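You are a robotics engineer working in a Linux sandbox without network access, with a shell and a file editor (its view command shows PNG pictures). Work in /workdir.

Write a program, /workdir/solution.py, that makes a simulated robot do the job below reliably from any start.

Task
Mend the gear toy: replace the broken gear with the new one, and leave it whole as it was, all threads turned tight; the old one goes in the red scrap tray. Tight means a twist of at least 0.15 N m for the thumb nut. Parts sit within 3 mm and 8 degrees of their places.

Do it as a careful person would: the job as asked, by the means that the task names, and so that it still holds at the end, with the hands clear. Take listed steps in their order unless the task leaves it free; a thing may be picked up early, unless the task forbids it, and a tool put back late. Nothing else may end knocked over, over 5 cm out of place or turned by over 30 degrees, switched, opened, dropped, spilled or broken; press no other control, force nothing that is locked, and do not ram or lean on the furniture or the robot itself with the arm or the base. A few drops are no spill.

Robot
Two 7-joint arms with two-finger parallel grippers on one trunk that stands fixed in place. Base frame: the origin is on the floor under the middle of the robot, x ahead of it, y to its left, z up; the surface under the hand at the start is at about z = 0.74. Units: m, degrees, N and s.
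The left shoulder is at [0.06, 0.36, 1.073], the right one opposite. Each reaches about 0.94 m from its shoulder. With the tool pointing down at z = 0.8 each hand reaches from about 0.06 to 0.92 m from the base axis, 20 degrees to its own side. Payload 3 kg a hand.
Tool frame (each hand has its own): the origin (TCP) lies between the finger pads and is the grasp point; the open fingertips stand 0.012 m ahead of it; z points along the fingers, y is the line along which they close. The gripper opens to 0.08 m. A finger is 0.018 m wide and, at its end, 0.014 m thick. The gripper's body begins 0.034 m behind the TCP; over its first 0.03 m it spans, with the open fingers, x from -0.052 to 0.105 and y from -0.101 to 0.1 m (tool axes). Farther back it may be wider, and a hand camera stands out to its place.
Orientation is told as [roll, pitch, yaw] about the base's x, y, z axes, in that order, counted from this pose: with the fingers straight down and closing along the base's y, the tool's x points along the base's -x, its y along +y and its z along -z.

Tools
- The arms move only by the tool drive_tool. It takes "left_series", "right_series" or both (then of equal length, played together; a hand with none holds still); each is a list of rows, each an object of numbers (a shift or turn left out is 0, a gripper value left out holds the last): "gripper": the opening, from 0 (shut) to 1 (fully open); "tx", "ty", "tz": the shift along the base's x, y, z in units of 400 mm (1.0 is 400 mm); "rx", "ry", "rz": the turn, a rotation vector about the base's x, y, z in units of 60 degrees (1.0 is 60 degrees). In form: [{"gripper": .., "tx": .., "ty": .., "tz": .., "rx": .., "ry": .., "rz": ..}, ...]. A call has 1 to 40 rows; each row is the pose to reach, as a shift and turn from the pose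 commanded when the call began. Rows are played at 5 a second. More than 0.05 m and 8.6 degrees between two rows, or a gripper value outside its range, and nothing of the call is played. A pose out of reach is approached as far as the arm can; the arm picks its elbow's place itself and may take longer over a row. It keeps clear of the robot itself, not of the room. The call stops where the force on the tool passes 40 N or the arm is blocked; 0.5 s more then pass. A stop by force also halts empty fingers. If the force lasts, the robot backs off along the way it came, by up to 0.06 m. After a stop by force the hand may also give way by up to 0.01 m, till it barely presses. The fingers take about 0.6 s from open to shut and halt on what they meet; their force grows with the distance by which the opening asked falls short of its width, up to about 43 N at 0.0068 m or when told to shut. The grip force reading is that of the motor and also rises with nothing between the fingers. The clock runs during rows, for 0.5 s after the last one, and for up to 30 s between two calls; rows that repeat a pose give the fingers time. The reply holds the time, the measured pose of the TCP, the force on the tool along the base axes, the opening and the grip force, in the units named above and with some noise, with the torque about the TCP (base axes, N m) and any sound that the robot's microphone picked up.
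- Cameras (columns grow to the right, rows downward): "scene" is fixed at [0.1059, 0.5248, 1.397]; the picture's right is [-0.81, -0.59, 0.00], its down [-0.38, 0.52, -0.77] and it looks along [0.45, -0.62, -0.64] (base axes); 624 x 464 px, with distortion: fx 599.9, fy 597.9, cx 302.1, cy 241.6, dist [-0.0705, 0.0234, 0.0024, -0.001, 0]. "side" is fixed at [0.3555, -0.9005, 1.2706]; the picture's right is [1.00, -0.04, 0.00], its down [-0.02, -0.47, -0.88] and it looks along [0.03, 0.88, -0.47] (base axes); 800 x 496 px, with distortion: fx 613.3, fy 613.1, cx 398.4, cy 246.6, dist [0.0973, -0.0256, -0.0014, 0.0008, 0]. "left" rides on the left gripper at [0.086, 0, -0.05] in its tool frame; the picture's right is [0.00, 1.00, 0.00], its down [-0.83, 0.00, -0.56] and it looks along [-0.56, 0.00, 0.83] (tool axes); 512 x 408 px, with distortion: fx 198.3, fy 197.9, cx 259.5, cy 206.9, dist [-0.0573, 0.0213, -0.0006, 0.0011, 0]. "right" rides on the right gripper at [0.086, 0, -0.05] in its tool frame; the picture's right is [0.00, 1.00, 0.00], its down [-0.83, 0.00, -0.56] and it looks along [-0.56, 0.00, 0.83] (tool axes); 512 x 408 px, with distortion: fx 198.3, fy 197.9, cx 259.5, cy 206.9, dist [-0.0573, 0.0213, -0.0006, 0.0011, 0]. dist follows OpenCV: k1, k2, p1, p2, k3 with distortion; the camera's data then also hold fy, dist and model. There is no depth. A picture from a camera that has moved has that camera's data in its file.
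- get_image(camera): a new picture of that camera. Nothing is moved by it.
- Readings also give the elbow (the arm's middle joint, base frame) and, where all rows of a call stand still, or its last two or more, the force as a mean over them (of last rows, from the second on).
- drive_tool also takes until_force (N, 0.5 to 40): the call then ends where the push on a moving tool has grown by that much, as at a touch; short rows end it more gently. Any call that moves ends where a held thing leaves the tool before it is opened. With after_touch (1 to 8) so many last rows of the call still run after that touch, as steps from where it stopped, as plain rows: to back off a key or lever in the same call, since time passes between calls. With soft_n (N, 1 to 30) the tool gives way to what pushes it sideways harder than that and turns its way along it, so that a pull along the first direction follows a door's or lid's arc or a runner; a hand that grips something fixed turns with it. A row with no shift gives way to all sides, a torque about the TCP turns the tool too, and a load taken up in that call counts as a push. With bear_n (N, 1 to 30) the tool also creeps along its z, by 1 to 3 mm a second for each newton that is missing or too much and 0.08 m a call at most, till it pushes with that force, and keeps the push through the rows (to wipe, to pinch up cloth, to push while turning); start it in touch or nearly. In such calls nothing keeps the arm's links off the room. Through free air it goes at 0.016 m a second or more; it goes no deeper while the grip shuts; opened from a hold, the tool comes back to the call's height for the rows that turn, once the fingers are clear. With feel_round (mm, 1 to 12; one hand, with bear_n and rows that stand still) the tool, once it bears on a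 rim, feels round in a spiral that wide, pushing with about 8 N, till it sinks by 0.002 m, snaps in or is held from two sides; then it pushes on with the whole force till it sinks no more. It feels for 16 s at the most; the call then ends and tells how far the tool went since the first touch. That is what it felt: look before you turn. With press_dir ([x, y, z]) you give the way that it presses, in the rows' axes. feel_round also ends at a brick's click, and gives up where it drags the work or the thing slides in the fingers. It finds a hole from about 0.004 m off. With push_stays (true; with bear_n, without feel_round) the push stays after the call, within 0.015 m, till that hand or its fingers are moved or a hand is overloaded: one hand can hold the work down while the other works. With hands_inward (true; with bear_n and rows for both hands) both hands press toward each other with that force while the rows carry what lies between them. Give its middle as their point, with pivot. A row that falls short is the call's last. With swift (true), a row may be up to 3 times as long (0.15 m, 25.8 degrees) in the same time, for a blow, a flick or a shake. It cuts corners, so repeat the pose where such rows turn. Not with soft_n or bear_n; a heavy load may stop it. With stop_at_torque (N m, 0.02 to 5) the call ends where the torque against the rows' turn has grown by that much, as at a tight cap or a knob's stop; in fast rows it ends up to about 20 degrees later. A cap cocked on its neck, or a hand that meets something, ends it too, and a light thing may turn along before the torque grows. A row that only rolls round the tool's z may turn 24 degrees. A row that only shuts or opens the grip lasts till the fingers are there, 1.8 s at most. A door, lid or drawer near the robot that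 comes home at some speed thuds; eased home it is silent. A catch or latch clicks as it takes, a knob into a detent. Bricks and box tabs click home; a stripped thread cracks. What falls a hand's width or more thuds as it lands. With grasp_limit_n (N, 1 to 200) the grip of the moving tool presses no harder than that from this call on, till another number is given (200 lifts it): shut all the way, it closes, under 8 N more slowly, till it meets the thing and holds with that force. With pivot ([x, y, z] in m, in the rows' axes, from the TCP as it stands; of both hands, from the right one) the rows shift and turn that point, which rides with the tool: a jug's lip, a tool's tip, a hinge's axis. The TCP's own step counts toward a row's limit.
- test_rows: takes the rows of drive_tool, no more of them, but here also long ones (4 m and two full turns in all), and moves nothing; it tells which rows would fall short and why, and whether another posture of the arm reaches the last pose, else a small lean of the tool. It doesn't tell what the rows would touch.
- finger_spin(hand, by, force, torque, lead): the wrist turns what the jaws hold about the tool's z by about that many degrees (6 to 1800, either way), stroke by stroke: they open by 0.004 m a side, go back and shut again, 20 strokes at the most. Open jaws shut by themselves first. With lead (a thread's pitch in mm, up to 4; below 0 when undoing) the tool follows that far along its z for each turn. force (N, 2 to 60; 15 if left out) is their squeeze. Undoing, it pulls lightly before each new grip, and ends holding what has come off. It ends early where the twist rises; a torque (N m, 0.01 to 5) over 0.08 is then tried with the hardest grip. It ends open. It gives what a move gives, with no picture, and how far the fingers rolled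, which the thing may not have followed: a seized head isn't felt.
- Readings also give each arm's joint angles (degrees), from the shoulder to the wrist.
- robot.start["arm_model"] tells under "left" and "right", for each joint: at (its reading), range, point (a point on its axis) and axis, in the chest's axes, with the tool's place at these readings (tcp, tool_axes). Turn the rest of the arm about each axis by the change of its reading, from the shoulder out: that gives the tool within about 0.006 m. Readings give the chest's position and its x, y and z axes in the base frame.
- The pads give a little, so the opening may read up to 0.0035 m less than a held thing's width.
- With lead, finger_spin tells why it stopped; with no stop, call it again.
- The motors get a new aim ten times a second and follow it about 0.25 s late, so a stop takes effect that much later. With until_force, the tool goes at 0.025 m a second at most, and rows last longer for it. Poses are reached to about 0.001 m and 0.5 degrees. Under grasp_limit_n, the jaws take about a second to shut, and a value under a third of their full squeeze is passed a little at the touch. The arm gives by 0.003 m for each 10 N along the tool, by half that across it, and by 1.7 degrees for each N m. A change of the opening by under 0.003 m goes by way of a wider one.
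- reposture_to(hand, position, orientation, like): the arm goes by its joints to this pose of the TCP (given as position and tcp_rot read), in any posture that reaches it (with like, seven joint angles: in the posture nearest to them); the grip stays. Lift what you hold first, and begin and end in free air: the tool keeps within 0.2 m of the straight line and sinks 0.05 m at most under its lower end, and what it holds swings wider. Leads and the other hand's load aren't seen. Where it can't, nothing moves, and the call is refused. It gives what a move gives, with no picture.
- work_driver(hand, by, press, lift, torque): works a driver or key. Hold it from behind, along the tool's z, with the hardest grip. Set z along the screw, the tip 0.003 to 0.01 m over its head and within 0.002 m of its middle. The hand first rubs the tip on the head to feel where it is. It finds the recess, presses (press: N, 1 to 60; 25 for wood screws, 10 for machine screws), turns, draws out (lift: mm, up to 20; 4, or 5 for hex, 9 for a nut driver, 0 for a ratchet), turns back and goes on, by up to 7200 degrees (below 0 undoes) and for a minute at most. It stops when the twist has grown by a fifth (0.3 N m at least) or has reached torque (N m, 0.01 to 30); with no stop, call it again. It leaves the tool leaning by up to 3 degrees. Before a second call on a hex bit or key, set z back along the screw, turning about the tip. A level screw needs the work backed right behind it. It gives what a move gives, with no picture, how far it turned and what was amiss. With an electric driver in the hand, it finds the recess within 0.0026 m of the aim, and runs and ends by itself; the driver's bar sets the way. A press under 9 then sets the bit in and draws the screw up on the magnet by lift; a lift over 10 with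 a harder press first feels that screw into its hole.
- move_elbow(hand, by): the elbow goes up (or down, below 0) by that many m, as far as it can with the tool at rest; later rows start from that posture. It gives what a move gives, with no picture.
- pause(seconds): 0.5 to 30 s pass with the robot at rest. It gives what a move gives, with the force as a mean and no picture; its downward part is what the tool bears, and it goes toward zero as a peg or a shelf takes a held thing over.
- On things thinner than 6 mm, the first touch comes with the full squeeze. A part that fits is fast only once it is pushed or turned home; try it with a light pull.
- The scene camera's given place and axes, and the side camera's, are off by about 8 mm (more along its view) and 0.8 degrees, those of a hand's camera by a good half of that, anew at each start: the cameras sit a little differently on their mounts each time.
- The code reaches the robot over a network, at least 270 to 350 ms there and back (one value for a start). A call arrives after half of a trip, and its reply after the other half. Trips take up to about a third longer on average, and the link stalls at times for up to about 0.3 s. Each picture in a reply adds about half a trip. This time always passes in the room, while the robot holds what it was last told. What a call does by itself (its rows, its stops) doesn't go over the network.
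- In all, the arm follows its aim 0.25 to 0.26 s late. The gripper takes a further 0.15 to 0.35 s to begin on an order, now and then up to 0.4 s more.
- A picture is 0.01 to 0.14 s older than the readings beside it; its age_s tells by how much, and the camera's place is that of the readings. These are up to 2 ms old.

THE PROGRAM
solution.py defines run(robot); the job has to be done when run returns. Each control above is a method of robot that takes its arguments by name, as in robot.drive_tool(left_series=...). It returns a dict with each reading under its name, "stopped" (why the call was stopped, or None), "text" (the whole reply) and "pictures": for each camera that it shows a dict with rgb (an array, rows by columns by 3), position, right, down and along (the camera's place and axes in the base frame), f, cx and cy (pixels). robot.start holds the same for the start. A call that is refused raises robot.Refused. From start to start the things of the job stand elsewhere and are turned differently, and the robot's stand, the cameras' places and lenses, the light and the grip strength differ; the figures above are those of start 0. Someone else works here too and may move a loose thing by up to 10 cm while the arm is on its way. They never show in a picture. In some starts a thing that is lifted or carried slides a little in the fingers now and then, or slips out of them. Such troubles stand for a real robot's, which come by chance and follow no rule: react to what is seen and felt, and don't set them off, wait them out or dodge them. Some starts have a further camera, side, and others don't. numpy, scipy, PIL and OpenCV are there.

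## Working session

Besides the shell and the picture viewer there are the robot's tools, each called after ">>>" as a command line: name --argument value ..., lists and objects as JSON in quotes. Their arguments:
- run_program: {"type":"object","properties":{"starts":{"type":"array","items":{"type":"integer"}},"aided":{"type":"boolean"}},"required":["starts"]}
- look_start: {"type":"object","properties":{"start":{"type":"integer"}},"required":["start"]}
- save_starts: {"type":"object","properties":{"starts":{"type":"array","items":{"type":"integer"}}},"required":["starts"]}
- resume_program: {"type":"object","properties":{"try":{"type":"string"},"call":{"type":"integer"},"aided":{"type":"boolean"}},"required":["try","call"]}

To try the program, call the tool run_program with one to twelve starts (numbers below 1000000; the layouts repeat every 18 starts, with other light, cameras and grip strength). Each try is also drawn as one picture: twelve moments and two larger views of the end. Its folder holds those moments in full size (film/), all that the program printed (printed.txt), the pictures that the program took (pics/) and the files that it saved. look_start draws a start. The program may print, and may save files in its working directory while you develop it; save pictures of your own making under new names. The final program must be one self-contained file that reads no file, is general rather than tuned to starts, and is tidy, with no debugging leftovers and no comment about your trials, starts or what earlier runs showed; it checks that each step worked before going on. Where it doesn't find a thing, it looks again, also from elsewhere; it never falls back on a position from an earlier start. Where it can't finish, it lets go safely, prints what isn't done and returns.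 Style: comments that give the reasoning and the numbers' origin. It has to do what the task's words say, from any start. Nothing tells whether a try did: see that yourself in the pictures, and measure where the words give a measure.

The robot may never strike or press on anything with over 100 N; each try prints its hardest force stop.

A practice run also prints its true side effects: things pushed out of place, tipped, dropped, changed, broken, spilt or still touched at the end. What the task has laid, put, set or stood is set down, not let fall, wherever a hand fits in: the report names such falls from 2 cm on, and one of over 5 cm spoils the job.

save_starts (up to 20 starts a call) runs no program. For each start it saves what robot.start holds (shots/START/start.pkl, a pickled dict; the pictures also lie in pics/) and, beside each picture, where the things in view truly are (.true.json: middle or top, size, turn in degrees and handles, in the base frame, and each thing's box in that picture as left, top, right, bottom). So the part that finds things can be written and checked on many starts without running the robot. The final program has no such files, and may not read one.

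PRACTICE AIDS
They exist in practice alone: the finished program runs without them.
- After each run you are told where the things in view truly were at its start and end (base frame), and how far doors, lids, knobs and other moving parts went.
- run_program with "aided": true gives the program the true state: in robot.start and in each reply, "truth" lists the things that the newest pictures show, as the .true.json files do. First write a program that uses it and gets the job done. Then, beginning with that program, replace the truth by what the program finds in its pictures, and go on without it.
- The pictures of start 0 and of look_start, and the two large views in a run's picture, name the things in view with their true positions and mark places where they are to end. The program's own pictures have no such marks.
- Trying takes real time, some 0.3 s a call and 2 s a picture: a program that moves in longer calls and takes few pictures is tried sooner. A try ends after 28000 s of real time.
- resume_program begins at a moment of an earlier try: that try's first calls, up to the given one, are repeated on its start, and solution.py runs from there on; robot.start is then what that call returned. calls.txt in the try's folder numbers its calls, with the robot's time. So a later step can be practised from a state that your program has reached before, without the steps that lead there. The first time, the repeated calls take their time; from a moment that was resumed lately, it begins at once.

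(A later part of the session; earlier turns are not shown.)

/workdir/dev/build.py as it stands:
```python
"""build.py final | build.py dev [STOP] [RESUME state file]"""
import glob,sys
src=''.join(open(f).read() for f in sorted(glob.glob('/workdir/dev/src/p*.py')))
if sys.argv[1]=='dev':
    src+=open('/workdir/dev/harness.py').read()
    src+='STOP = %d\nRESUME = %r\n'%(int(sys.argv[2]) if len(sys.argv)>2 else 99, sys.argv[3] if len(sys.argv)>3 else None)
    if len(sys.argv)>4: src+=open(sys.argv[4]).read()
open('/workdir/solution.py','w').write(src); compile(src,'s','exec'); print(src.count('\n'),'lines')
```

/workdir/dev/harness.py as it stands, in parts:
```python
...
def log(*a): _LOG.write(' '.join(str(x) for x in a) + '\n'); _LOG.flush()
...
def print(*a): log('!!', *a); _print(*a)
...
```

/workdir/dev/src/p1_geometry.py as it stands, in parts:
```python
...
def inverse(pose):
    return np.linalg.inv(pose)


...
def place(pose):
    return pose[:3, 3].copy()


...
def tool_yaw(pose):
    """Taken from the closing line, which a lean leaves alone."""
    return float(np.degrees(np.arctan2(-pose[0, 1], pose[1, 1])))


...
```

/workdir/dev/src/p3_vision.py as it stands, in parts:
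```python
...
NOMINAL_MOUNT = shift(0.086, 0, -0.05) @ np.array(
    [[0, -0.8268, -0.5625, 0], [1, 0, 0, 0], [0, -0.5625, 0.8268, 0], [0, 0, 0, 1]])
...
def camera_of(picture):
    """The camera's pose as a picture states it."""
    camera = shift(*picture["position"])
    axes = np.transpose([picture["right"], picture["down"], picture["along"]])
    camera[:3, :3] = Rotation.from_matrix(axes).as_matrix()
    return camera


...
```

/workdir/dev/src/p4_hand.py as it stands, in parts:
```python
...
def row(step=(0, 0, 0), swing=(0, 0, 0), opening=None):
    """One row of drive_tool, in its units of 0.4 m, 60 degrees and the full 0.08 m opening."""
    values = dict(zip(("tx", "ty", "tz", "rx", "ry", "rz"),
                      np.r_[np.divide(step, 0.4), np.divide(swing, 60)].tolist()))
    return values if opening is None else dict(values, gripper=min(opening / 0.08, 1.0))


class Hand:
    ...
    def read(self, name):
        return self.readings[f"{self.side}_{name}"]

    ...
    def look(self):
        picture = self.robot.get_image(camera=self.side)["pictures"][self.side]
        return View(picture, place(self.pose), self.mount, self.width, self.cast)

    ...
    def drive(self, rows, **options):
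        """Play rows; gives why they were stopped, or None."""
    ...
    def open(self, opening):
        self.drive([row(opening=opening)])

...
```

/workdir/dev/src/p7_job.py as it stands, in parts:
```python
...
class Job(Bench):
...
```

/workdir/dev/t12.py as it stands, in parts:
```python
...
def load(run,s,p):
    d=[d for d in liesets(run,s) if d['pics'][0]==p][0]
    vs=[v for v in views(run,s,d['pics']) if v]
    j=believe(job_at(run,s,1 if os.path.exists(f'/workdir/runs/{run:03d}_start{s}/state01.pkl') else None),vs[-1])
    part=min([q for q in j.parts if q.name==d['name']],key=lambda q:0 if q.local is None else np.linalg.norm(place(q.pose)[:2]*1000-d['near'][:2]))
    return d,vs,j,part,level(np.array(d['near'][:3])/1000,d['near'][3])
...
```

```bash
cd /workdir; sed -n 125,240p runs/051_start309/calls.txt | awk '{printf "%s:%s%s ", $1,$2,($4=="get_image"?"(PIC)":"")}'; echo; python3 - <<'E'
import cv2,numpy as np,glob,json
fs=sorted(glob.glob('runs/051_start309/film/*.png'))[-4:]
print(fs)
ims=[cv2.imread(f) for f in fs]; print(ims[0].shape)
ims=[np.clip(i*1.6,0,255).astype(np.uint8) for i in ims]
cv2.imwrite('dev/a.png',np.vstack([np.hstack(ims[:2]),np.hstack(ims[2:])]))
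exec(open('/workdir/dev/vv.py').read())
for f in sorted(glob.glob('runs/051_start309/pics/*right.json'))[-8:]:
    p=json.load(open(f)); T=camera_of(p)@inverse(NOMINAL_MOUNT); print(f[-14:],np.round(place(T)*1000),round(tool_yaw(T)))
E
```

```text
125:286.6 126:290.8 127:295.6 128:299.8 129:304.3 130:306.8 131:310.9 132:311.3(PIC) 133:313.4 134:315.1 135:316.6 136:318.4 137:318.8(PIC) 138:321.6 139:326.6 140:326.9(PIC) 141:330.0 142:331.6 143:332.9 144:334.2 145:335.9 146:337.2 147:338.6 148:339.9 149:341.5 150:343.3 151:344.4 152:345.6 153:346.7 154:347.8 155:349.1 156:350.2 157:351.3 158:352.4 159:353.5 160:354.6 161:355.8 162:356.8 163:359.7 164:361.0 165:363.9 166:365.3 167:366.6 168:371.1 169:375.5 170:376.8 171:378.1 172:382.6 173:387.3 174:391.8 175:396.0 176:400.4 177:404.7 178:409.7 179:414.0 180:418.6 181:422.8 182:427.4 183:431.3 184:432.6 185:433.9 186:438.4 187:440.1 188:441.4 189:445.8 190:450.0 191:451.5 192:453.4 193:456.5 194:456.9(PIC) 195:459.6 196:460.1(PIC) 197:463.1 198:464.6 199:465.8 200:467.2 201:469.7 202:474.2 203:475.7 204:477.0 205:481.3 206:486.1 207:487.4 208:488.8 209:493.1 210:497.6 211:499.1 212:500.4 213:504.5 214:505.8 215:507.1 216:511.9 217:513.2 218:514.6 219:519.5 220:520.8 221:522.2 222:526.7 223:528.0 224:529.3 225:533.4 226:537.9 227:539.4 228:540.6 229:544.9 230:546.2 231:547.5 232:552.0 233:553.3 234:554.6 235:558.6 236:563.1 237:565.6 238:570.1 239:570.4(PIC) 240:572.2 
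['runs/051_start309/film/08_311s.png', 'runs/051_start309/film/09_410s.png', 'runs/051_start309/film/10_507s.png', 'runs/051_start309/film/11_625s.png']
(400, 640, 3)
109_right.json [ 425. -259.  858.] 55
164_right.json [ 528. -289.  784.] 172
170_right.json [ 526. -287.  809.] 172
173_right.json [457. -93. 860.] 55
234_right.json [451. -93. 859.] 55
236_right.json [476. -96. 861.] 57
283_right.json [ 576. -102.  783.] 174
290_right.json [ 602. -126.  782.] 174
```

View /workdir/dev/a.png

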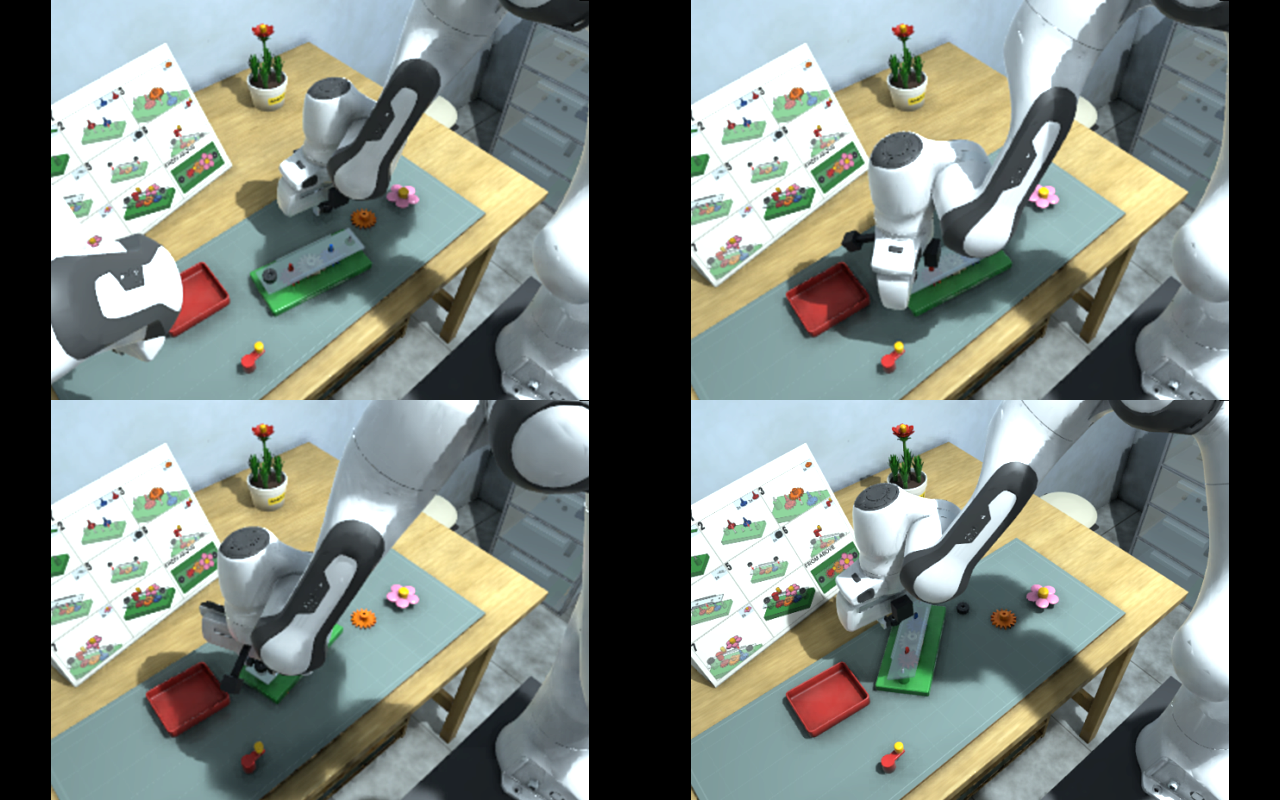

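```bash
cd /workdir; ls runs/051_start309; cat runs/051_start309/pics/236_right.json | head -c 700; echo; python3 - <<'E'
import cv2,numpy as np
ims=[cv2.imread(f'runs/051_start309/pics/{n}_right.png') for n in (173,234,236)]
ims=[cv2.resize(np.clip(i*1.6,0,255).astype(np.uint8)[0:340,110:400],None,fx=1.8,fy=1.8,interpolation=cv2.INTER_CUBIC) for i in ims]
cv2.imwrite('dev/a.png',np.hstack(ims))
E
sed -n '/^== 4/,/^== 5/p' runs/052_start309/log.txt | cut -c1-150 | head -70
```

```text
calls.txt
film
film.png
pics
printed.txt
solution.py
{"position": [0.4296, -0.1678, 0.9111], "right": [-0.8394, 0.5434, 0.0042], "down": [0.452, 0.6937, 0.5608], "along": [0.3019, 0.4727, -0.828], "f": 198.3, "cx": 259.5, "cy": 206.9, "fy": 197.9, "dist": [-0.0573, 0.0213, -0.0006, 0.0011, 0], "model": "radial", "age_s": 0.03}
== 4 unscrew a thumb nut call 141 real 661 cpu 26
#142 337s l x6 [0.4826, 0.359, 0.9321] [-0.1, -0.3, -38.8] w 0.0375 F [-1.0, -0.4, -0.4] Tz -0.02 j [-12, -8, 13, 151, -41, 140]  
#143 342s r x19 [0.452, -0.0937, 0.8615] [-0.2, 0.2, 54.7] w 0.0332 F [-0.4, 0.0, -0.2] Tz 0.02 j [-10, 14, 42, 142, -6, 137]  
#144 pic25 right
   measure toy True 0.87 (436.7 -174.2 749.0 y-99.1 t0.0) change (-0.4 -1.2 0.0 y1.0 t0.0) TRUE [0.437, -0.174] y-99.0 t0 z[0.749, 0.805]
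#145 346s r x9 [0.4508, -0.0895, 0.8229] [0.4, 0.2, 55.6] w 0.0332 F [-0.4, -1.0, -0.4] Tz 0.0 j [-6, 20, 36, 140, -1, 135] {'until_force': 6} 
#146 347s r x2 [0.45, -0.0919, 0.8185] [-0.2, -0.3, 56.1] w 0.0332 F [0.1, -0.4, 0.1] Tz 0.02 j [-5, 21, 35, 141, 0, 135] {'until_force': 6} 
#147 348s r x2 [0.4508, -0.0909, 0.8155] [-0.1, 0.2, 56.1] w 0.0332 F [-0.1, -0.2, -0.5] Tz 0.0 j [-4, 22, 34, 140, 0, 134] {'until_force': 6} 
#148 349s r x2 [0.45, -0.0902, 0.8155] [-0.1, 0.2, 55.6] w 0.0332 F [0.1, -0.3, -0.1] Tz -0.03 j [-4, 21, 34, 140, 1, 134] {'until_force': 6} 
#149 351s r x3 [0.4491, -0.0914, 0.8135] [0.1, -0.3, 55.8] w 0.0332 F [0.1, 0.8, 0.1] Tz 0.04 j [-4, 22, 34, 141, 0, 134]  
#150 352s r x2 [0.4506, -0.0929, 0.814] [0.1, -0.3, 55.8] w 0.0332 F [0.2, -0.6, 0.4] Tz 0.02 j [-4, 22, 34, 141, 0, 134] {'until_force': 6} 
#151 354s r x2 [0.4503, -0.0902, 0.8111] [0.1, 0.2, 55.8] w 0.0332 F [0.5, 0.5, -0.3] Tz -0.02 j [-4, 22, 34, 140, 1, 134] {'until_force': 6} 
#152 355s r x2 [0.4503, -0.0917, 0.81] [0.2, 0.2, 55.8] w 0.0332 F [0.3, -0.7, -0.4] Tz 0.01 j [-4, 22, 34, 140, 1, 134] {'until_force': 6} 
#153 356s r x2 [0.45, -0.0914, 0.8099] [-0.3, 0.3, 55.8] w 0.025 F [-0.68, 0.92, -0.02] Tz 0.01 j [-3, 22, 33, 140, 1, 134] {'grasp_limit_n': 200} 
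#154 358s r x4 [0.4501, -0.0914, 0.8099] [-0.4, 0.1, 55.8] w 0.025 F [-4.0, 0.9, 13.3] Tz -0.01 j [-3, 22, 33, 140, 2, 134]  
#155 359s r x1 [0.4502, -0.0914, 0.8097] [-0.2, -0.1, 59.9] w 0.0249 F [-4.6, -3.1, 14.6] Tz 0.02 j [-4, 22, 34, 140, -2, 134]  
#156 360s r x1 [0.4503, -0.0914, 0.8097] [-0.3, 0.0, 63.9] w 0.0249 F [-5.8, -0.6, 11.5] Tz 0.05 j [-5, 23, 34, 140, -6, 134]  
#157 362s r x1 [0.4504, -0.0914, 0.8097] [-0.4, -0.1, 68.0] w 0.0249 F [-2.7, 1.8, 10.3] Tz -0.02 j [-5, 23, 35, 140, -9, 134]  
#158 363s r x1 [0.4505, -0.0914, 0.8097] [-0.5, -0.1, 71.7] w 0.0249 F [-1.3, -0.5, 10.2] Tz 0.0 j [-6, 23, 36, 140, -12, 134]  
#159 364s r x1 [0.4505, -0.0914, 0.8097] [-0.4, 0.1, 75.7] w 0.0249 F [-3.1, -1.4, 11.1] Tz 0.03 j [-7, 23, 36, 140, -16, 134]  
#160 365s r x1 [0.4506, -0.0914, 0.8097] [-0.4, 0.0, 79.8] w 0.0249 F [-3.7, -1.1, 11.5] Tz 0.01 j [-8, 24, 37, 140, -20, 134]  
#161 366s r x1 [0.4507, -0.0913, 0.8097] [-0.3, 0.3, 83.8] w 0.0249 F [-3.1, -2.4, 11.0] Tz 0.01 j [-8, 24, 38, 140, -23, 134]  
#162 367s r x1 [0.4508, -0.0913, 0.8097] [-0.2, 0.2, 87.7] w 0.0249 F [-2.9, -1.8, 9.0] Tz -0.07 j [-9, 24, 38, 140, -27, 133]  
#163 368s r x1 [0.4508, -0.0913, 0.8097] [-0.2, 0.2, 92.0] w 0.0249 F [-2.8, -2.4, 12.0] Tz -0.01 j [-10, 24, 39, 140, -31, 133]  
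#164 369s r x1 [0.451, -0.0912, 0.8096] [-0.2, 0.2, 95.9] w 0.0249 F [-3.7, -1.0, 11.1] Tz -0.02 j [-11, 25, 40, 140, -34, 133]  
#165 370s r x1 [0.451, -0.0912, 0.8096] [-0.3, 0.1, 99.8] w 0.0249 F [-0.7, 0.1, 11.1] Tz 0.01 j [-11, 25, 40, 140, -37, 133]  
#166 372s r x1 [0.4511, -0.0913, 0.8096] [-0.4, 0.1, 103.8] w 0.0249 F [0.4, -2.0, 13.3] Tz -0.06 j [-12, 25, 41, 140, -41, 133]  
#167 374s r x1 [0.451, -0.0913, 0.8096] [-0.5, 0.1, 103.8] w 0.0328 F [-0.26, 0.04, 0.14] Tz 0.0 j [-12, 25, 41, 140, -41, 133]  
#168 376s r x2 [0.4499, -0.09, 0.8117] [0.2, -0.1, 103.8] w 0.0328 F [0.3, 0.2, 0.4] Tz 0.03 j [-13, 25, 42, 139, -42, 133]  
#169 378s r x10 [0.4497, -0.0913, 0.8149] [0.4, 0.0, -61.6] w 0.0328 F [0.9, -0.2, 0.4] Tz 0.0 j [20, 17, 12, 142, 104, 135]  
#170 383s r x14 [0.4493, -0.0915, 0.8161] [0.3, 0.1, -138.8] w 0.025 F [0.2, 3.1, 0.4] Tz -0.02 j [-31, 36, 60, 138, -147, 130] {'grasp_limit_n': 12} 
#171 387s r x15 [0.4504, -0.0917, 0.8162] [0.2, 0.1, -62.3] w 0.0328 F [-0.6, 0.0, 0.2] Tz -0.01 j [21, 17, 12, 142, 104, 135]  
#172 392s r x14 [0.4506, -0.0912, 0.8167] [0.5, 0.0, -139.4] w 0.0247 F [-0.6, -0.8, 0.2] Tz 0.03 j [-31, 36, 59, 137, -146, 130] {'grasp_limit_n': 12
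#173 396s r x15 [0.4504, -0.0904, 0.8152] [0.3, 0.0, -62.3] w 0.0327 F [0.1, 0.2, -1.2] Tz 0.0 j [22, 17, 12, 142, 104, 135]  
#174 400s r x14 [0.4502, -0.0909, 0.8162] [0.4, 0.1, -139.7] w 0.0255 F [-1.1, 1.4, 0.0] Tz 0.04 j [-31, 36, 59, 137, -146, 130] {'grasp_limit_n': 12}
#175 404s r x14 [0.4491, -0.0919, 0.8155] [0.5, 0.3, -61.9] w 0.0336 F [0.2, -0.5, -0.1] Tz 0.01 j [21, 17, 12, 142, 103, 135]  
#176 409s r x14 [0.4495, -0.091, 0.8161] [0.3, 0.1, -139.3] w 0.025 F [-0.5, -0.6, -0.2] Tz -0.01 j [-31, 37, 60, 138, -146, 130] {'grasp_limit_n': 12
#177 413s r x15 [0.4486, -0.0905, 0.8155] [0.4, -0.2, -61.9] w 0.0333 F [0.3, 1.1, 0.3] Tz -0.01 j [21, 17, 12, 142, 105, 135]  
#178 415s r x2 [0.4501, -0.0919, 0.815] [0.2, 0.4, -61.1] w 0.0333 F [-0.6, 0.3, 0.0] Tz -0.01 j [20, 17, 13, 142, 102, 135] {'until_force': 6} 
#179 416s r x2 [0.45, -0.0917, 0.8151] [-0.1, -0.2, -61.6] w 0.0333 F [0.6, 0.0, -1.2] Tz -0.04 j [21, 17, 12, 142, 104, 135] {'until_force': 6} 
#180 420s r x14 [0.4516, -0.0916, 0.8171] [0.0, -0.1, -139.4] w 0.0255 F [0.9, -0.3, 0.3] Tz 0.03 j [-32, 36, 60, 137, -147, 130] {'grasp_limit_n': 12
#181 424s r x15 [0.4504, -0.0915, 0.816] [-0.2, -0.2, -62.0] w 0.0331 F [-1.0, 0.0, 0.9] Tz 0.01 j [22, 17, 11, 142, 103, 135]  
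#182 429s r x14 [0.4503, -0.0911, 0.8167] [-0.1, -0.2, -139.4] w 0.0256 F [-1.5, 0.1, 5.2] Tz 0.0 j [-32, 37, 60, 137, -147, 130] {'grasp_limit_n': 12
#183 434s r x15 [0.4514, -0.0922, 0.8156] [-0.2, -0.1, -62.2] w 0.0329 F [0.0, -0.3, -1.0] Tz 0.02 j [22, 17, 11, 142, 103, 135]  
#184 435s r x2 [0.4496, -0.0907, 0.8142] [-0.3, -0.1, -61.1] w 0.0329 F [0.1, 0.0, 0.0] Tz 0.04 j [22, 18, 11, 142, 102, 135] {'until_force': 6} 
#185 436s r x2 [0.4494, -0.0908, 0.8164] [0.2, 0.1, -61.1] w 0.0329 F [0.1, 0.0, 0.2] Tz 0.02 j [22, 17, 11, 142, 102, 135] {'until_force': 6} 
#186 441s r x14 [0.4492, -0.0911, 0.817] [0.4, 0.1, -139.2] w 0.0249 F [-1.1, -1.0, 0.1] Tz -0.02 j [-31, 36, 59, 138, -146, 131] {'grasp_limit_n': 12
#187 445s r x15 [0.4504, -0.0905, 0.8155] [0.1, 0.1, -61.5] w 0.0329 F [0.9, 0.3, 0.5] Tz -0.01 j [22, 17, 12, 142, 103, 135]  
#188 450s r x14 [0.45, -0.0907, 0.8157] [0.3, 0.2, -139.6] w 0.0253 F [-0.5, 0.5, -0.6] Tz 0.04 j [-31, 36, 59, 138, -146, 130] {'grasp_limit_n': 12} 
#189 451s r x8 [0.4501, -0.0909, 0.8165] [0.3, 0.2, -139.7] w 0.0253 F [-0.3, 0.1, 0.4] Tz 0.01 j [-31, 36, 59, 138, -146, 130] {'until_force': 2} ["s
#190 452s r x2 [0.4498, -0.091, 0.8167] [0.3, 0.3, -139.6] w 0.0253 F [1.2, 2.3, 0.5] Tz 0.03 j [-31, 36, 59, 138, -146, 130]  
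#191 457s r x14 [0.4494, -0.091, 0.8151] [0.3, -0.2, -61.7] w 0.0337 F [0.3, -0.3, 0.7] Tz -0.03 j [23, 17, 10, 142, 103, 135]  
#192 461s r x14 [0.4499, -0.091, 0.8152] [0.2, 0.2, -138.7] w 0.0251 F [0.0, -0.2, 1.7] Tz 0.02 j [-30, 36, 59, 138, -147, 130] {'grasp_limit_n': 12} 
#193 463s r x8 [0.4498, -0.0909, 0.8265] [0.2, 0.1, -138.9] w 0.0251 F [-0.2, 0.6, 0.2] Tz -0.02 j [-32, 34, 61, 138, -148, 131] {'until_force': 2} 
#194 468s r x15 [0.5616, -0.0989, 0.783] [0.2, 0.3, -169.0] w 0.0251 F [-1.2, 0.3, -0.4] Tz 0.0 j [-20, 45, 46, 119, -128, 126]  
#195 pic26 right
   hold thumb nut share 0.60 in tool [-0.3  0.  15. ] was [-0.1  0.  15.2] turned [-0.  -0.2  0. ] (561.4 -99.0 768.0 y-129.5 t0.1) TRUE [0.562, -0.09
#196 470s r x4 [0.5625, -0.1012, 0.7697] [0.2, 0.3, -169.0] w 0.0251 F [-0.4, -0.4, -0.5] Tz 0.0 j [-19, 47, 44, 118, -128, 125] {'until_force': 3} 
#197 472s r x12 [0.564, -0.1016, 0.7643] [0.2, 0.3, -169.0] w 0.0251 F [0.0, -0.1, -0.2] Tz -0.01 j [-19, 47, 44, 118, -128, 124] {'until_force': 2} [
#198 474s r x1 [0.564, -0.1015, 0.7643] [0.2, 0.3, -169.0] w 0.0414 F [-0.21, 0.12, -0.21] Tz 0.03 j [-19, 47, 44, 118, -128, 124]  
#199 475s r x4 [0.5641, -0.0999, 0.8103] [0.2, 0.3, -169.0] w 0.0414 F [0.2, 1.6, 0.3] Tz -0.02 j [-22, 42, 49, 120, -131, 127]  
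#200 pic27 right
   measure thumb nut True 0.78 (563.4 -101.3 749.0 y-129.5 t0.0) change (-0.1 -0.6 0.0 y0.0 t0.0) TRUE [0.564, -0.101] y-69.0 t0 z[0.749, 0.763]
== 5 lift off the cover call 200 real 918 cpu 27
```

View /workdir/dev/a.png

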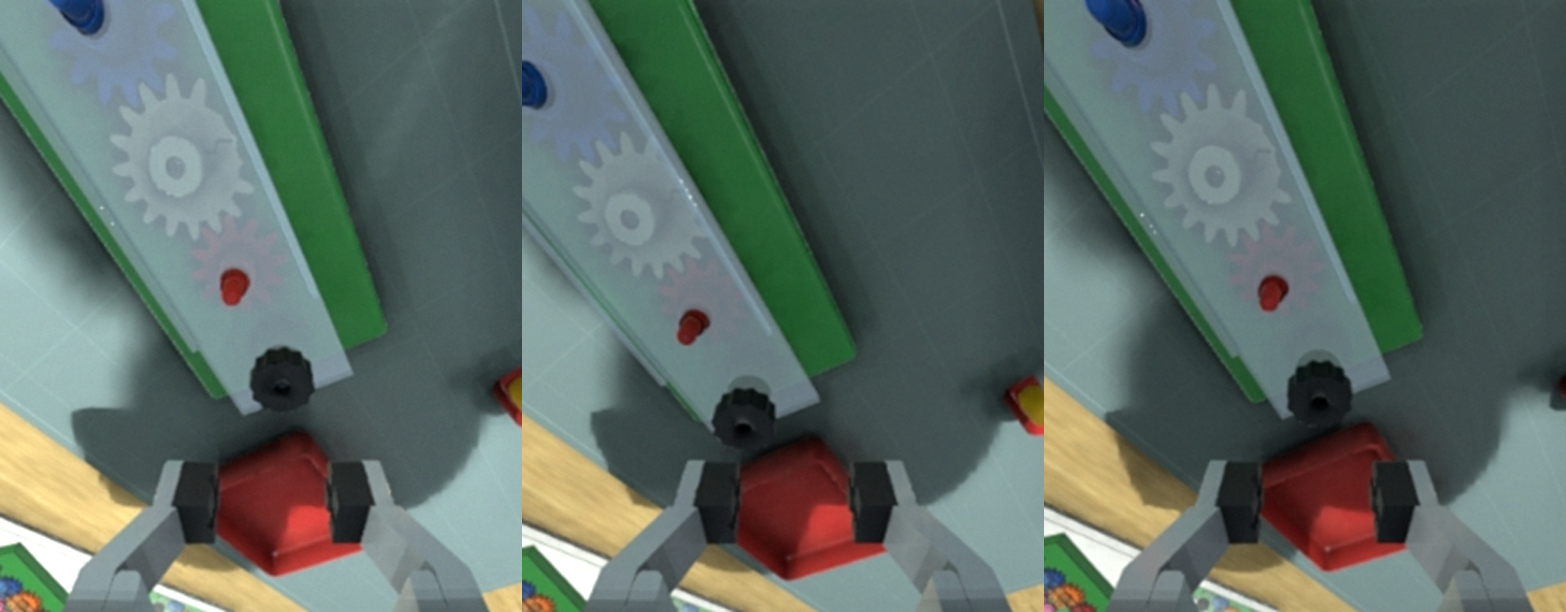

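```bash
cd /workdir; cat > dev/x_309.py <<'E'
def _show(job, tag):
    job.hands[1].look()
    log('   TRUTH', tag, [(t['name'], t['centre'], t['yaw'], t['tilt']) for t in _TR[0] if t['name'] in ('gear toy base', 'thumb nut', 'gear cover')])
def HOOK(job, index):
    if index == 4:
        job.hands[1].drive([row()]); job.hands[1].squeezing = False
        _show(job, 'start')
        old = Job.stroke
        def stroke(s, *a, **k):
            r = old(s, *a, **k); _show(s, 'stroke'); return r
        Job.stroke = stroke
E
python3 dev/build.py dev 5 /workdir/runs/052_start309/state04.pkl dev/x_309.py
```

```text
2072 lines
```

>>> resume_program --try "051_start309" --call 195 --aided true

```text
start 309: the program ran to its end; ended at 577 s after 57 calls; force stops 0; side effects: none; picture: runs/053_start309/film.png
truly, at the start (base frame, m): gear toy base middle [0.437, -0.175, 0.777], turned -100.0 degrees; crank gear middle [0.445, -0.134, 0.788], turned -85.0 degrees; flower gear middle [0.43, -0.216, 0.788], turned -85.0 degrees; new gear middle [0.468, -0.34, 0.759], turned 55.0 degrees; gear cover middle [0.437, -0.175, 0.795], turned -100.0 degrees; thumb nut middle [0.452, -0.092, 0.801], turned -100.0 degrees; thumb nut middle [0.423, -0.258, 0.801], turned -100.0 degrees; crank middle [0.445, -0.144, 0.819], turned -85.0 degrees; flower wheel middle [0.43, -0.218, 0.816], turned -85.0 degrees; broken gear middle [0.44, -0.176, 0.778], turned -100.0 degrees; scrap top [0.531, 0.035, 0.753], turned 87.0 degrees; red scrap tray middle [0.531, 0.035, 0.761], turned 87.0 degrees; repair board middle [0.469, -0.129, 0.744], turned -89.0 degrees; gear toy leaflet middle [0.835, -0.005, 0.873], turned -79.0 degrees
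truly, at the end (base frame, m): gear toy base middle [0.498, -0.195, 0.777], turned -82.0 degrees; crank gear middle [0.492, -0.153, 0.788], turned -70.0 degrees; flower gear middle [0.503, -0.237, 0.788], turned -70.0 degrees; new gear middle [0.468, -0.34, 0.759], turned 55.0 degrees; gear cover middle [0.497, -0.195, 0.795], turned -82.0 degrees; thumb nut middle [0.588, -0.114, 0.756], turned 99.0 degrees; thumb nut middle [0.567, -0.306, 0.756], turned 18.0 degrees; crank middle [0.361, 0.014, 0.771], turned -84.0 degrees; flower wheel middle [0.451, -0.438, 0.768], turned -85.0 degrees; broken gear middle [0.5, -0.194, 0.778], turned -83.0 degrees; scrap top [0.532, 0.035, 0.753], turned 87.0 degrees; repair board middle [0.469, -0.129, 0.744], turned -89.0 degrees; red scrap tray middle [0.532, 0.035, 0.761], turned 87.0 degrees; gear toy leaflet middle [0.835, -0.005, 0.873], turned -79.0 degrees; tennis ball middle [0.726, 0.383, 0.777], turned 90.0 degrees; white odds dish middle [0.726, 0.383, 0.751], turned -89.0 degrees
Trying again: the toy isn't where it was.
Trying again: something slipped out of the right hand.
DONE 575.9 real 184 cpu 7 mem 141
```

```bash
cd /workdir; cut -c1-330 runs/053_start309/log.txt | sed -e 's/ j \[[^]]*\]//' -e "s/the commanded pose now lies.*//" -e "s/gear toy base/toy/; s/thumb nut/nut/g; s/gear cover/cover/" | cut -c1-250
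```

```text
resume /workdir/runs/052_start309/state04.pkl 459.6 ['stopped', 'text', 'clock', 'left_position', 'left_tcp_rot', 'left_force', 'left_ft_torque', 'left_grip_width', 'left_grip_force', 'left_joint angles', 'left_elbow', 'right_position', 'right_tcp_ro
#142 461s r x1 [0.4755, -0.0938, 0.8614] [0.3, 0.2, 57.1] w 0.0332 F [0.11, 0.07, 0.29] Tz 0.03  
#143 pic0 right
   TRUTH start [('toy', [0.463, -0.176, 0.777], -98.0, 0), ('cover', [0.462, -0.176, 0.795], -98.0, 0), ('nut', [0.474, -0.093, 0.807], 40.0, 0), ('nut', [0.524, -0.287, 0.756], 8.0, 0)]
== 4 unscrew a nut call 143 real 3 cpu 1
#144 464s r x5 [0.4521, -0.0916, 0.8607] [-0.3, -0.3, 54.9] w 0.0332 F [0.5, -0.1, -0.3] Tz 0.0  
#145 pic1 right
   measure toy True 0.02 0.37 0.06 0.18 (464.7 -172.7 749.0 y-98.9 t0.0) change (-6.9 26.2 0.0 y1.3 t0.0) TRUE [0.463, -0.176] y-98.0 t0 z[0.749, 0.805]
#146 467s r x5 [0.4765, -0.0901, 0.8601] [0.2, 0.1, 56.0] w 0.0332 F [-0.8, -0.5, -0.1] Tz 0.01  
#147 pic2 right
   measure toy False 0.15 0.13 0.11 0.13 (464.7 -172.7 749.0 y-98.9 t0.0) change (-0.0 0.0 0.0 y0.0 t0.0) TRUE [0.463, -0.176] y-98.0 t0 z[0.749, 0.805]
!! Trying again: the toy isn't where it was.
#148 469s r x2 [0.4772, -0.0896, 0.8791] [0.2, 0.1, 56.0] w 0.0332 F [-0.2, 0.6, 0.9] Tz -0.03  
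#149 474s r x18 [0.4643, -0.1721, 1.0201] [0.1, 14.9, -0.1] w 0.0796 F [0.1, 0.4, -0.4] Tz 0.02  
#150 pic3 right
   recognise toy True (462.8 -176.2 749.0 y-97.8 t0.0)TRUE [0.463, -0.176] y-98.0 t0 z[0.749, 0.805]
#151 480s r x14 [0.4756, -0.0967, 0.8608] [-0.3, 0.0, 57.3] w 0.0334 F [-1.0, -0.5, 0.1] Tz 0.0  
#152 pic4 right
   measure toy True 0.43 0.26 0.08 0.26 (462.5 -176.4 749.0 y-97.8 t0.0) change (0.2 -0.3 0.0 y-0.0 t0.0) TRUE [0.463, -0.176] y-98.0 t0 z[0.749, 0.805]
#153 484s r x9 [0.4737, -0.0904, 0.8234] [0.2, 0.0, 57.3] w 0.0334 F [0.4, -0.4, -0.3] Tz 0.0 {'until_force': 6} 
#154 486s r x3 [0.4758, -0.0936, 0.8193] [0.3, 0.0, 57.2] w 0.0334 F [0.0, 1.1, 0.4] Tz 0.02 {'until_force': 6} 
#155 487s r x2 [0.4725, -0.0919, 0.8154] [-0.3, 0.1, 56.7] w 0.0334 F [-0.2, 0.7, 0.3] Tz -0.01 {'until_force': 6} 
#156 488s r x2 [0.4747, -0.0935, 0.8155] [-0.3, 0.0, 57.2] w 0.0334 F [-0.2, 0.7, 0.3] Tz -0.02 {'until_force': 6} 
#157 491s r x8 [0.4744, -0.0936, 0.8147] [0.0, 0.1, -63.3] w 0.0334 F [0.2, 0.8, 0.2] Tz -0.04  
#158 496s r x14 [0.4735, -0.0935, 0.8149] [0.1, 0.2, -141.2] w 0.0251 F [-0.9, -1.6, -0.1] Tz -0.05 {'grasp_limit_n': 12} 
#159 pic5 right
   TRUTH stroke [('toy', [0.475, -0.176, 0.777], -90.0, 0), ('cover', [0.475, -0.175, 0.795], -91.0, 0), ('nut', [0.476, -0.092, 0.807], 48.0, 0), ('nut', [0.537, -0.286, 0.756], 1.0, 0)]
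#160 498s r x8 [0.4734, -0.0935, 0.8148] [0.2, 0.1, -141.2] w 0.0251 F [-0.2, 0.3, 0.1] Tz -0.01 {'until_force': 2} ["stopped in row 2 (right hand): the force on the tool changed by as much as was asked; 
#161 499s r x2 [0.473, -0.0936, 0.8148] [0.1, 0.2, -141.1] w 0.0251 F [2.1, 2.8, -0.4] Tz 0.0  
#162 503s r x15 [0.4737, -0.093, 0.816] [0.1, 0.1, -63.4] w 0.0332 F [0.3, 0.1, -0.6] Tz 0.02  
#163 507s r x14 [0.4733, -0.0937, 0.8154] [0.0, 0.2, 123.5] w 0.0016 F [2.1, -1.6, 0.1] Tz -0.01 {'grasp_limit_n': 12} ['stopped in row 11 (right hand): the held thing left the tool; the commanded pose is now the measured one']
!! Trying again: something slipped out of the right hand.
#164 509s r x1 [0.4725, -0.092, 0.816] [0.0, 0.2, 123.5] w 0.01 F [0.09, 0.12, 0.0] Tz -0.01  
#165 511s r x5 [0.472, -0.0919, 0.8774] [0.0, 0.2, 123.5] w 0.01 F [-0.2, -0.3, 0.1] Tz -0.03  
#166 513s r x8 [0.4749, -0.0923, 0.8624] [0.2, 0.0, 57.4] w 0.0332 F [-0.3, -0.3, 0.6] Tz 0.0  
#167 pic6 right
   measure toy True 0.10 0.90 0.10 0.17 (487.7 -196.1 749.0 y-87.8 t0.0) change (16.1 27.6 0.0 y10.1 t0.0) TRUE [0.488, -0.197] y-88.0 t0 z[0.749, 0.805]
#168 517s r x5 [0.483, -0.113, 0.8609] [-0.2, 0.1, 67.0] w 0.0332 F [0.5, 0.3, -0.1] Tz 0.01  
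#169 pic7 right
   measure toy True 0.93 (487.6 -196.9 749.0 y-87.6 t0.0) change (0.8 -0.2 0.0 y0.2 t0.0) TRUE [0.488, -0.197] y-88.0 t0 z[0.749, 0.805]
#170 520s r x9 [0.4839, -0.1124, 0.8218] [-0.2, 0.1, 67.5] w 0.0332 F [0.5, -0.4, -0.4] Tz -0.01 {'until_force': 6} 
#171 521s r x2 [0.4844, -0.1138, 0.8193] [0.2, 0.0, 67.4] w 0.0332 F [0.4, 0.4, 0.4] Tz 0.02 {'until_force': 6} 
#172 523s r x2 [0.4844, -0.1119, 0.8155] [0.2, 0.0, 67.5] w 0.0332 F [-0.3, 0.9, 0.2] Tz -0.02 {'until_force': 6} 
#173 524s r x2 [0.4842, -0.1134, 0.8162] [-0.2, 0.1, 67.5] w 0.0332 F [-0.4, 0.0, 0.0] Tz 0.0 {'until_force': 6} 
#174 526s r x8 [0.4849, -0.1135, 0.8156] [-0.1, 0.1, -66.2] w 0.0332 F [0.0, 0.3, 0.5] Tz -0.02  
#175 531s r x14 [0.4851, -0.1142, 0.8148] [-0.2, 0.0, -143.6] w 0.025 F [1.2, -4.3, 1.8] Tz -0.03 {'grasp_limit_n': 12} 
#176 pic8 right
   TRUTH stroke [('toy', [0.499, -0.194, 0.777], -83.0, 0), ('cover', [0.498, -0.195, 0.795], -83.0, 0), ('nut', [0.489, -0.111, 0.807], 55.0, 0), ('nut', [0.567, -0.306, 0.756], 18.0, 0)]
#177 533s r x8 [0.4843, -0.1133, 0.8147] [-0.2, -0.1, -143.4] w 0.0249 F [0.1, -0.1, -0.1] Tz 0.01 {'until_force': 2} ["stopped in row 2 (right hand): the force on the tool changed by as much as was asked; 
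#178 534s r x2 [0.4848, -0.1136, 0.8149] [-0.3, -0.1, -144.0] w 0.0249 F [-0.2, 2.1, 0.7] Tz -0.02  
#179 538s r x14 [0.4859, -0.1149, 0.816] [0.0, 0.1, -66.5] w 0.0333 F [0.8, 0.7, 0.2] Tz -0.02  
#180 540s r x2 [0.4842, -0.1139, 0.8155] [0.1, 0.0, -65.4] w 0.0338 F [3.2, 0.1, 0.6] Tz -0.03 {'until_force': 6} 
#181 541s r x2 [0.4831, -0.1122, 0.8148] [-0.2, -0.2, -65.4] w 0.0333 F [2.2, 0.8, 1.3] Tz -0.01 {'until_force': 6} 
#182 545s r x14 [0.4828, -0.1104, 0.8155] [-0.3, 0.2, -143.4] w 0.0249 F [0.0, 3.7, 0.2] Tz -0.02 {'grasp_limit_n': 12} 
#183 pic9 right
   TRUTH stroke [('toy', [0.494, -0.194, 0.777], -81.0, 0), ('cover', [0.494, -0.194, 0.795], -81.0, 0), ('nut', [0.481, -0.112, 0.807], -157.0, 0), ('nut', [0.567, -0.306, 0.756], 18.0, 0)]
#184 548s r x8 [0.4832, -0.1106, 0.8184] [-0.3, 0.1, -143.8] w 0.0249 F [-0.2, 0.7, 0.5] Tz 0.02 {'until_force': 2} ["stopped in row 4 (right hand): the force on the tool changed by as much as was asked; 
#185 549s r x2 [0.483, -0.1106, 0.8153] [-0.3, 0.1, -143.3] w 0.0249 F [0.2, 0.4, 2.3] Tz -0.02  
#186 553s r x15 [0.4828, -0.1117, 0.8159] [-0.3, 0.1, -66.0] w 0.0331 F [-0.3, -0.5, -0.4] Tz -0.03  
#187 555s r x2 [0.4836, -0.1135, 0.8159] [-0.3, 0.0, -65.4] w 0.0331 F [0.0, -1.0, -0.3] Tz -0.04 {'until_force': 6} 
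#188 556s r x2 [0.4842, -0.1125, 0.816] [0.4, -0.2, -65.4] w 0.0331 F [-0.2, 0.0, 0.3] Tz 0.01 {'until_force': 6} 
#189 561s r x14 [0.4845, -0.1132, 0.8147] [0.5, -0.2, -143.6] w 0.0254 F [-1.6, -2.4, 0.4] Tz 0.0 {'grasp_limit_n': 12} 
#190 pic10 right
   TRUTH stroke [('toy', [0.497, -0.195, 0.777], -82.0, 0), ('cover', [0.497, -0.195, 0.795], -82.0, 0), ('nut', [0.487, -0.112, 0.807], 129.0, 0), ('nut', [0.567, -0.306, 0.756], 18.0, 0)]
#191 564s r x8 [0.4841, -0.1132, 0.8276] [0.5, -0.2, -143.7] w 0.0254 F [0.1, 0.2, -0.7] Tz -0.02 {'until_force': 2} 
#192 568s r x16 [0.5894, -0.1104, 0.7826] [0.3, -0.3, -173.8] w 0.0254 F [0.6, -0.4, -0.1] Tz -0.03  
#193 pic11 right
   hold nut share 0.67 in tool [ 0.9 -0.  15.8] was [-0.2  0.  14.7] turned [-0.  -0.2 -0. ] (590.3 -110.4 766.8 y-117.8 t0.3) TRUE [0.592, -0.11] y99.0 t0 z[0.768, 0.782]
#194 571s r x4 [0.586, -0.113, 0.7694] [0.6, 0.1, -173.8] w 0.0254 F [0.5, -0.1, 0.3] Tz 0.0 {'until_force': 3} 
#195 573s r x12 [0.5856, -0.114, 0.7638] [0.6, 0.1, -173.8] w 0.0254 F [0.1, 0.0, -0.1] Tz 0.06 {'until_force': 2} ["stopped in row 5 (right hand): the force on the tool changed by as much as was asked; 
#196 574s r x1 [0.5856, -0.114, 0.7638] [0.6, 0.1, -173.8] w 0.0416 F [-0.15, 0.2, -0.09] Tz -0.05  
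#197 576s r x4 [0.5857, -0.1133, 0.809] [0.6, 0.1, -173.8] w 0.0416 F [-0.4, -1.0, 0.2] Tz 0.0  
#198 pic12 right
   measure nut True 0.69 (588.0 -113.9 749.0 y-117.8 t0.0) change (-0.8 1.2 0.0 y-0.0 t0.0) TRUE [0.588, -0.114] y99.0 t0 z[0.749, 0.763]
!! DONE 575.9 real 184 cpu 7 mem 141
```

```bash
cd /workdir; grep -n -B12 -A10 "slipped out" runs/052_start301/log.txt | sed -e 's/ j \[[^]]*\]//' -e "s/the commanded pose now lies.*//" | cut -c1-200; python3 - <<'E'
exec(open('/workdir/dev/vv.py').read())
calls=[l.split() for l in open('runs/051_start301/calls.txt')]
pics=[c for c in calls if c[3]=='get_image']
fs=[f for f in sorted(glob.glob('runs/051_start301/pics/*.json')) if '/000' not in f]
out=[]
for c,f in zip(pics,fs):
    p=json.load(open(f)); T=camera_of(p)@inverse(NOMINAL_MOUNT); out.append('%s:%s %s %s'%(c[0],c[1],f.split('/')[-1][:5],np.round(place(T)*1000).astype(int).tolist()))
print(' | '.join(out[14:]))
E
```

```text
497-#427 pic49 right
498-   measure toy True 0.80 (436.9 -203.1 749.0 y-80.7 t0.0) change (-1.5 0.1 0.0 y-0.2 t0.0) TRUE [0.437, -0.204] y-81.0 t0 z[0.749, 0.805]
499-== 12 push the flower wheel home call 427 real 1659 cpu 44
500-   grip flower wheel right lean part -0 world -0 h 34 w 21 resid 0 awk 0.0
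501-#428 964s r x15 [0.5001, -0.463, 0.8323] [-0.1, 0.1, 100.0] w 0.0375 F [0.1, -0.1, -0.7] Tz -0.02  
502-#429 pic50 right
503-   measure flower wheel True 0.93 (500.5 -461.0 749.0 y-65.1 t0.0) change (0.1 0.7 0.0 y-0.0 t0.0) TRUE [0.501, -0.463] y-65.0 t0 z[0.749, 0.787]
504-#430 968s r x9 [0.5008, -0.4611, 0.7975] [-0.1, 0.1, 100.0] w 0.0375 F [-0.5, -0.9, -0.2] Tz -0.02 {'until_force': 6} 
505-#431 969s r x3 [0.501, -0.4612, 0.791] [-0.1, 0.1, 100.1] w 0.0375 F [-0.5, -0.4, -0.2] Tz 0.02 {'until_force': 6} 
506-#432 970s r x2 [0.5006, -0.4608, 0.7885] [0.4, -0.2, 99.7] w 0.0375 F [0.0, -0.1, 0.6] Tz 0.02 {'until_force': 6} 
507-#433 972s r x2 [0.5004, -0.4608, 0.7887] [0.4, -0.2, 99.7] w 0.0201 F [-0.18, 0.05, 0.39] Tz -0.01 {'grasp_limit_n': 25} 
508-#434 975s r x5 [0.5002, -0.4602, 0.8048] [0.2, -0.2, 99.7] w 0.0 F [-0.6, -0.2, 0.0] Tz 0.03 {'until_force': 3} ['stopped in row 5 (right hand): the held thing left the tool; the commanded pose is
509:!! Trying again: something slipped out of the right hand.
510-#435 977s r x4 [0.5002, -0.4601, 0.8048] [0.2, -0.2, 99.7] w 0.0 F [0.06, 0.13, 0.12] Tz 0.03  
511-#436 978s r x5 [0.4997, -0.4591, 0.8794] [0.2, -0.2, 99.7] w 0.0 F [0.3, 0.7, -0.6] Tz 0.01  
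512-#437 982s r x16 [0.5003, -0.4617, 1.0191] [0.3, 14.9, 0.2] w 0.0794 F [-0.6, 0.1, -0.1] Tz 0.03  
513-#438 pic51 right
514-#439 987s r x14 [0.5011, -0.4576, 0.8624] [-0.1, 0.0, -83.2] w 0.0794 F [0.0, -0.4, 0.1] Tz -0.01  
515-#440 pic52 right
516-#441 990s r x10 [0.4991, -0.4654, 0.8654] [0.1, 0.2, 32.0] w 0.0794 F [-0.1, 0.5, -0.3] Tz -0.01  
517-#442 pic53 right
518-#443 994s r x10 [0.4998, -0.46, 0.8651] [0.1, 0.1, 146.8] w 0.0794 F [-0.4, 0.7, 0.8] Tz -0.01  
519-#444 pic54 right
52:125.7 069_r [453, -247, 866] | 54:129.4 072_r [454, -245, 863] | 56:132.7 074_r [485, -239, 864] | 59:144.9 078_l [429, -162, 889] | 68:164.2 089_r [442, -249, 884] | 79:187.2 103_r [499, -464, 810] | 84:194.4 108_r [501, -478, 833] | 91:212.5 117_r [440, -248, 890] | 99:230.9 126_l [429, -161, 861] | 111:257.9 140_r [427, -167, 1021] | 113:262.4 142_r [426, -164, 864] | 115:265.4 144_r [426, -164, 864] | 117:268.8 147_r [426, -165, 865] | 119:280.2 150_r [405, -188, 857] | 131:331.1 163_r [579, -507, 1020] | 133:336.5 165_r [487, -585, 863] | 135:339.9 168_r [487, -585, 865] | 137:343.0 170_r [460, -570, 864] | 139:352.8 172_r [448, -288, 860] | 183:458.5 221_r [561, -277, 785] | 188:465.6 226_r [562, -276, 811] | 190:471.6 229_r [422, -124, 861] | 248:608.5 291_r [422, -126, 861] | 250:611.5 293_r [438, -137, 860] | 277:679.8 322_r [537, -112, 785] | 282:687.0 328_r [535, -114, 809] | 284:692.1 330_r [461, -218, 849] | 286:694.9 332_r [482, -208, 849] | 294:710.1 340_r [400, -326, 783] | 299:717.3 345_r [403, -326, 806] | 301:721.5 347_r [480, -207, 835] | 310:739.6 357_r [475, 18, 818] | 315:747.8 362_r [477, 22, 819] | 317:754.2 364_r [593, -360, 816] | 325:770.1 373_r [482, -207, 829] | 334:783.2 382_r [481, -209, 836] | 336:786.7 384_r [399, -325, 804] | 344:801.1 392_r [411, -249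, 848] | 353:815.7 402_r [479, -206, 848] | 355:821.4 404_r [536, -113, 810] | 362:835.4 411_r [436, -137, 845] | 402:936.5 453_r [563, -276, 811] | 406:944.7 458_r [561, -275, 1020] | 408:948.7 460_r [558, -265, 864] | 410:952.0 462_r [587, -263, 864] | 412:955.8 464_r [558, -267, 864] | 415:965.5 467_r [595, -259, 811] | 423:993.0 476_r [390, -360, 785] | 428:999.6 481_r [414, -342, 801] | 430:1003.8 483_r [389, -367, 809] | 438:1019.5 491_r [525, -279, 846] | 487:1131.7 542_r [482, -594, 801] | 495:1150.9 550_r [372, -515, 787] | 500:1158.1 555_r [406, -510, 796] | 507:1173.1 563_r [376, -511, 1020] | 509:1178.7 565_r [350, -525, 866] | 511:1182.0 567_r [353, -523, 863] | 513:1185.3 569_r [352, -523, 864] | 515:1193.6 571_r [337, -535, 806] | 523:1211.0 579_r [363, -525, 794] | 528:1218.3 584_r [397, -515, 803] | 531:1224.7 588_r [372, -519, 1021] | 533:1230.2 590_r [358, -532, 863] | 535:1233.6 592_r [361, -534, 865] | 537:1236.9 594_r [361, -533, 864] | 540:1248.4 597_r [342, -558, 811] | 549:1268.5 606_r [457, -170, 859] | 561:1286.8 618_r [460, -171, 867] | 566:1299.8 625_r [499, -464, 833] | 573:1313.8 632_r [500, -243, 872] | 586:1333.6 645_r [502, -242, 881] | 588:1336.7 647_r [481, -208, 899]
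```

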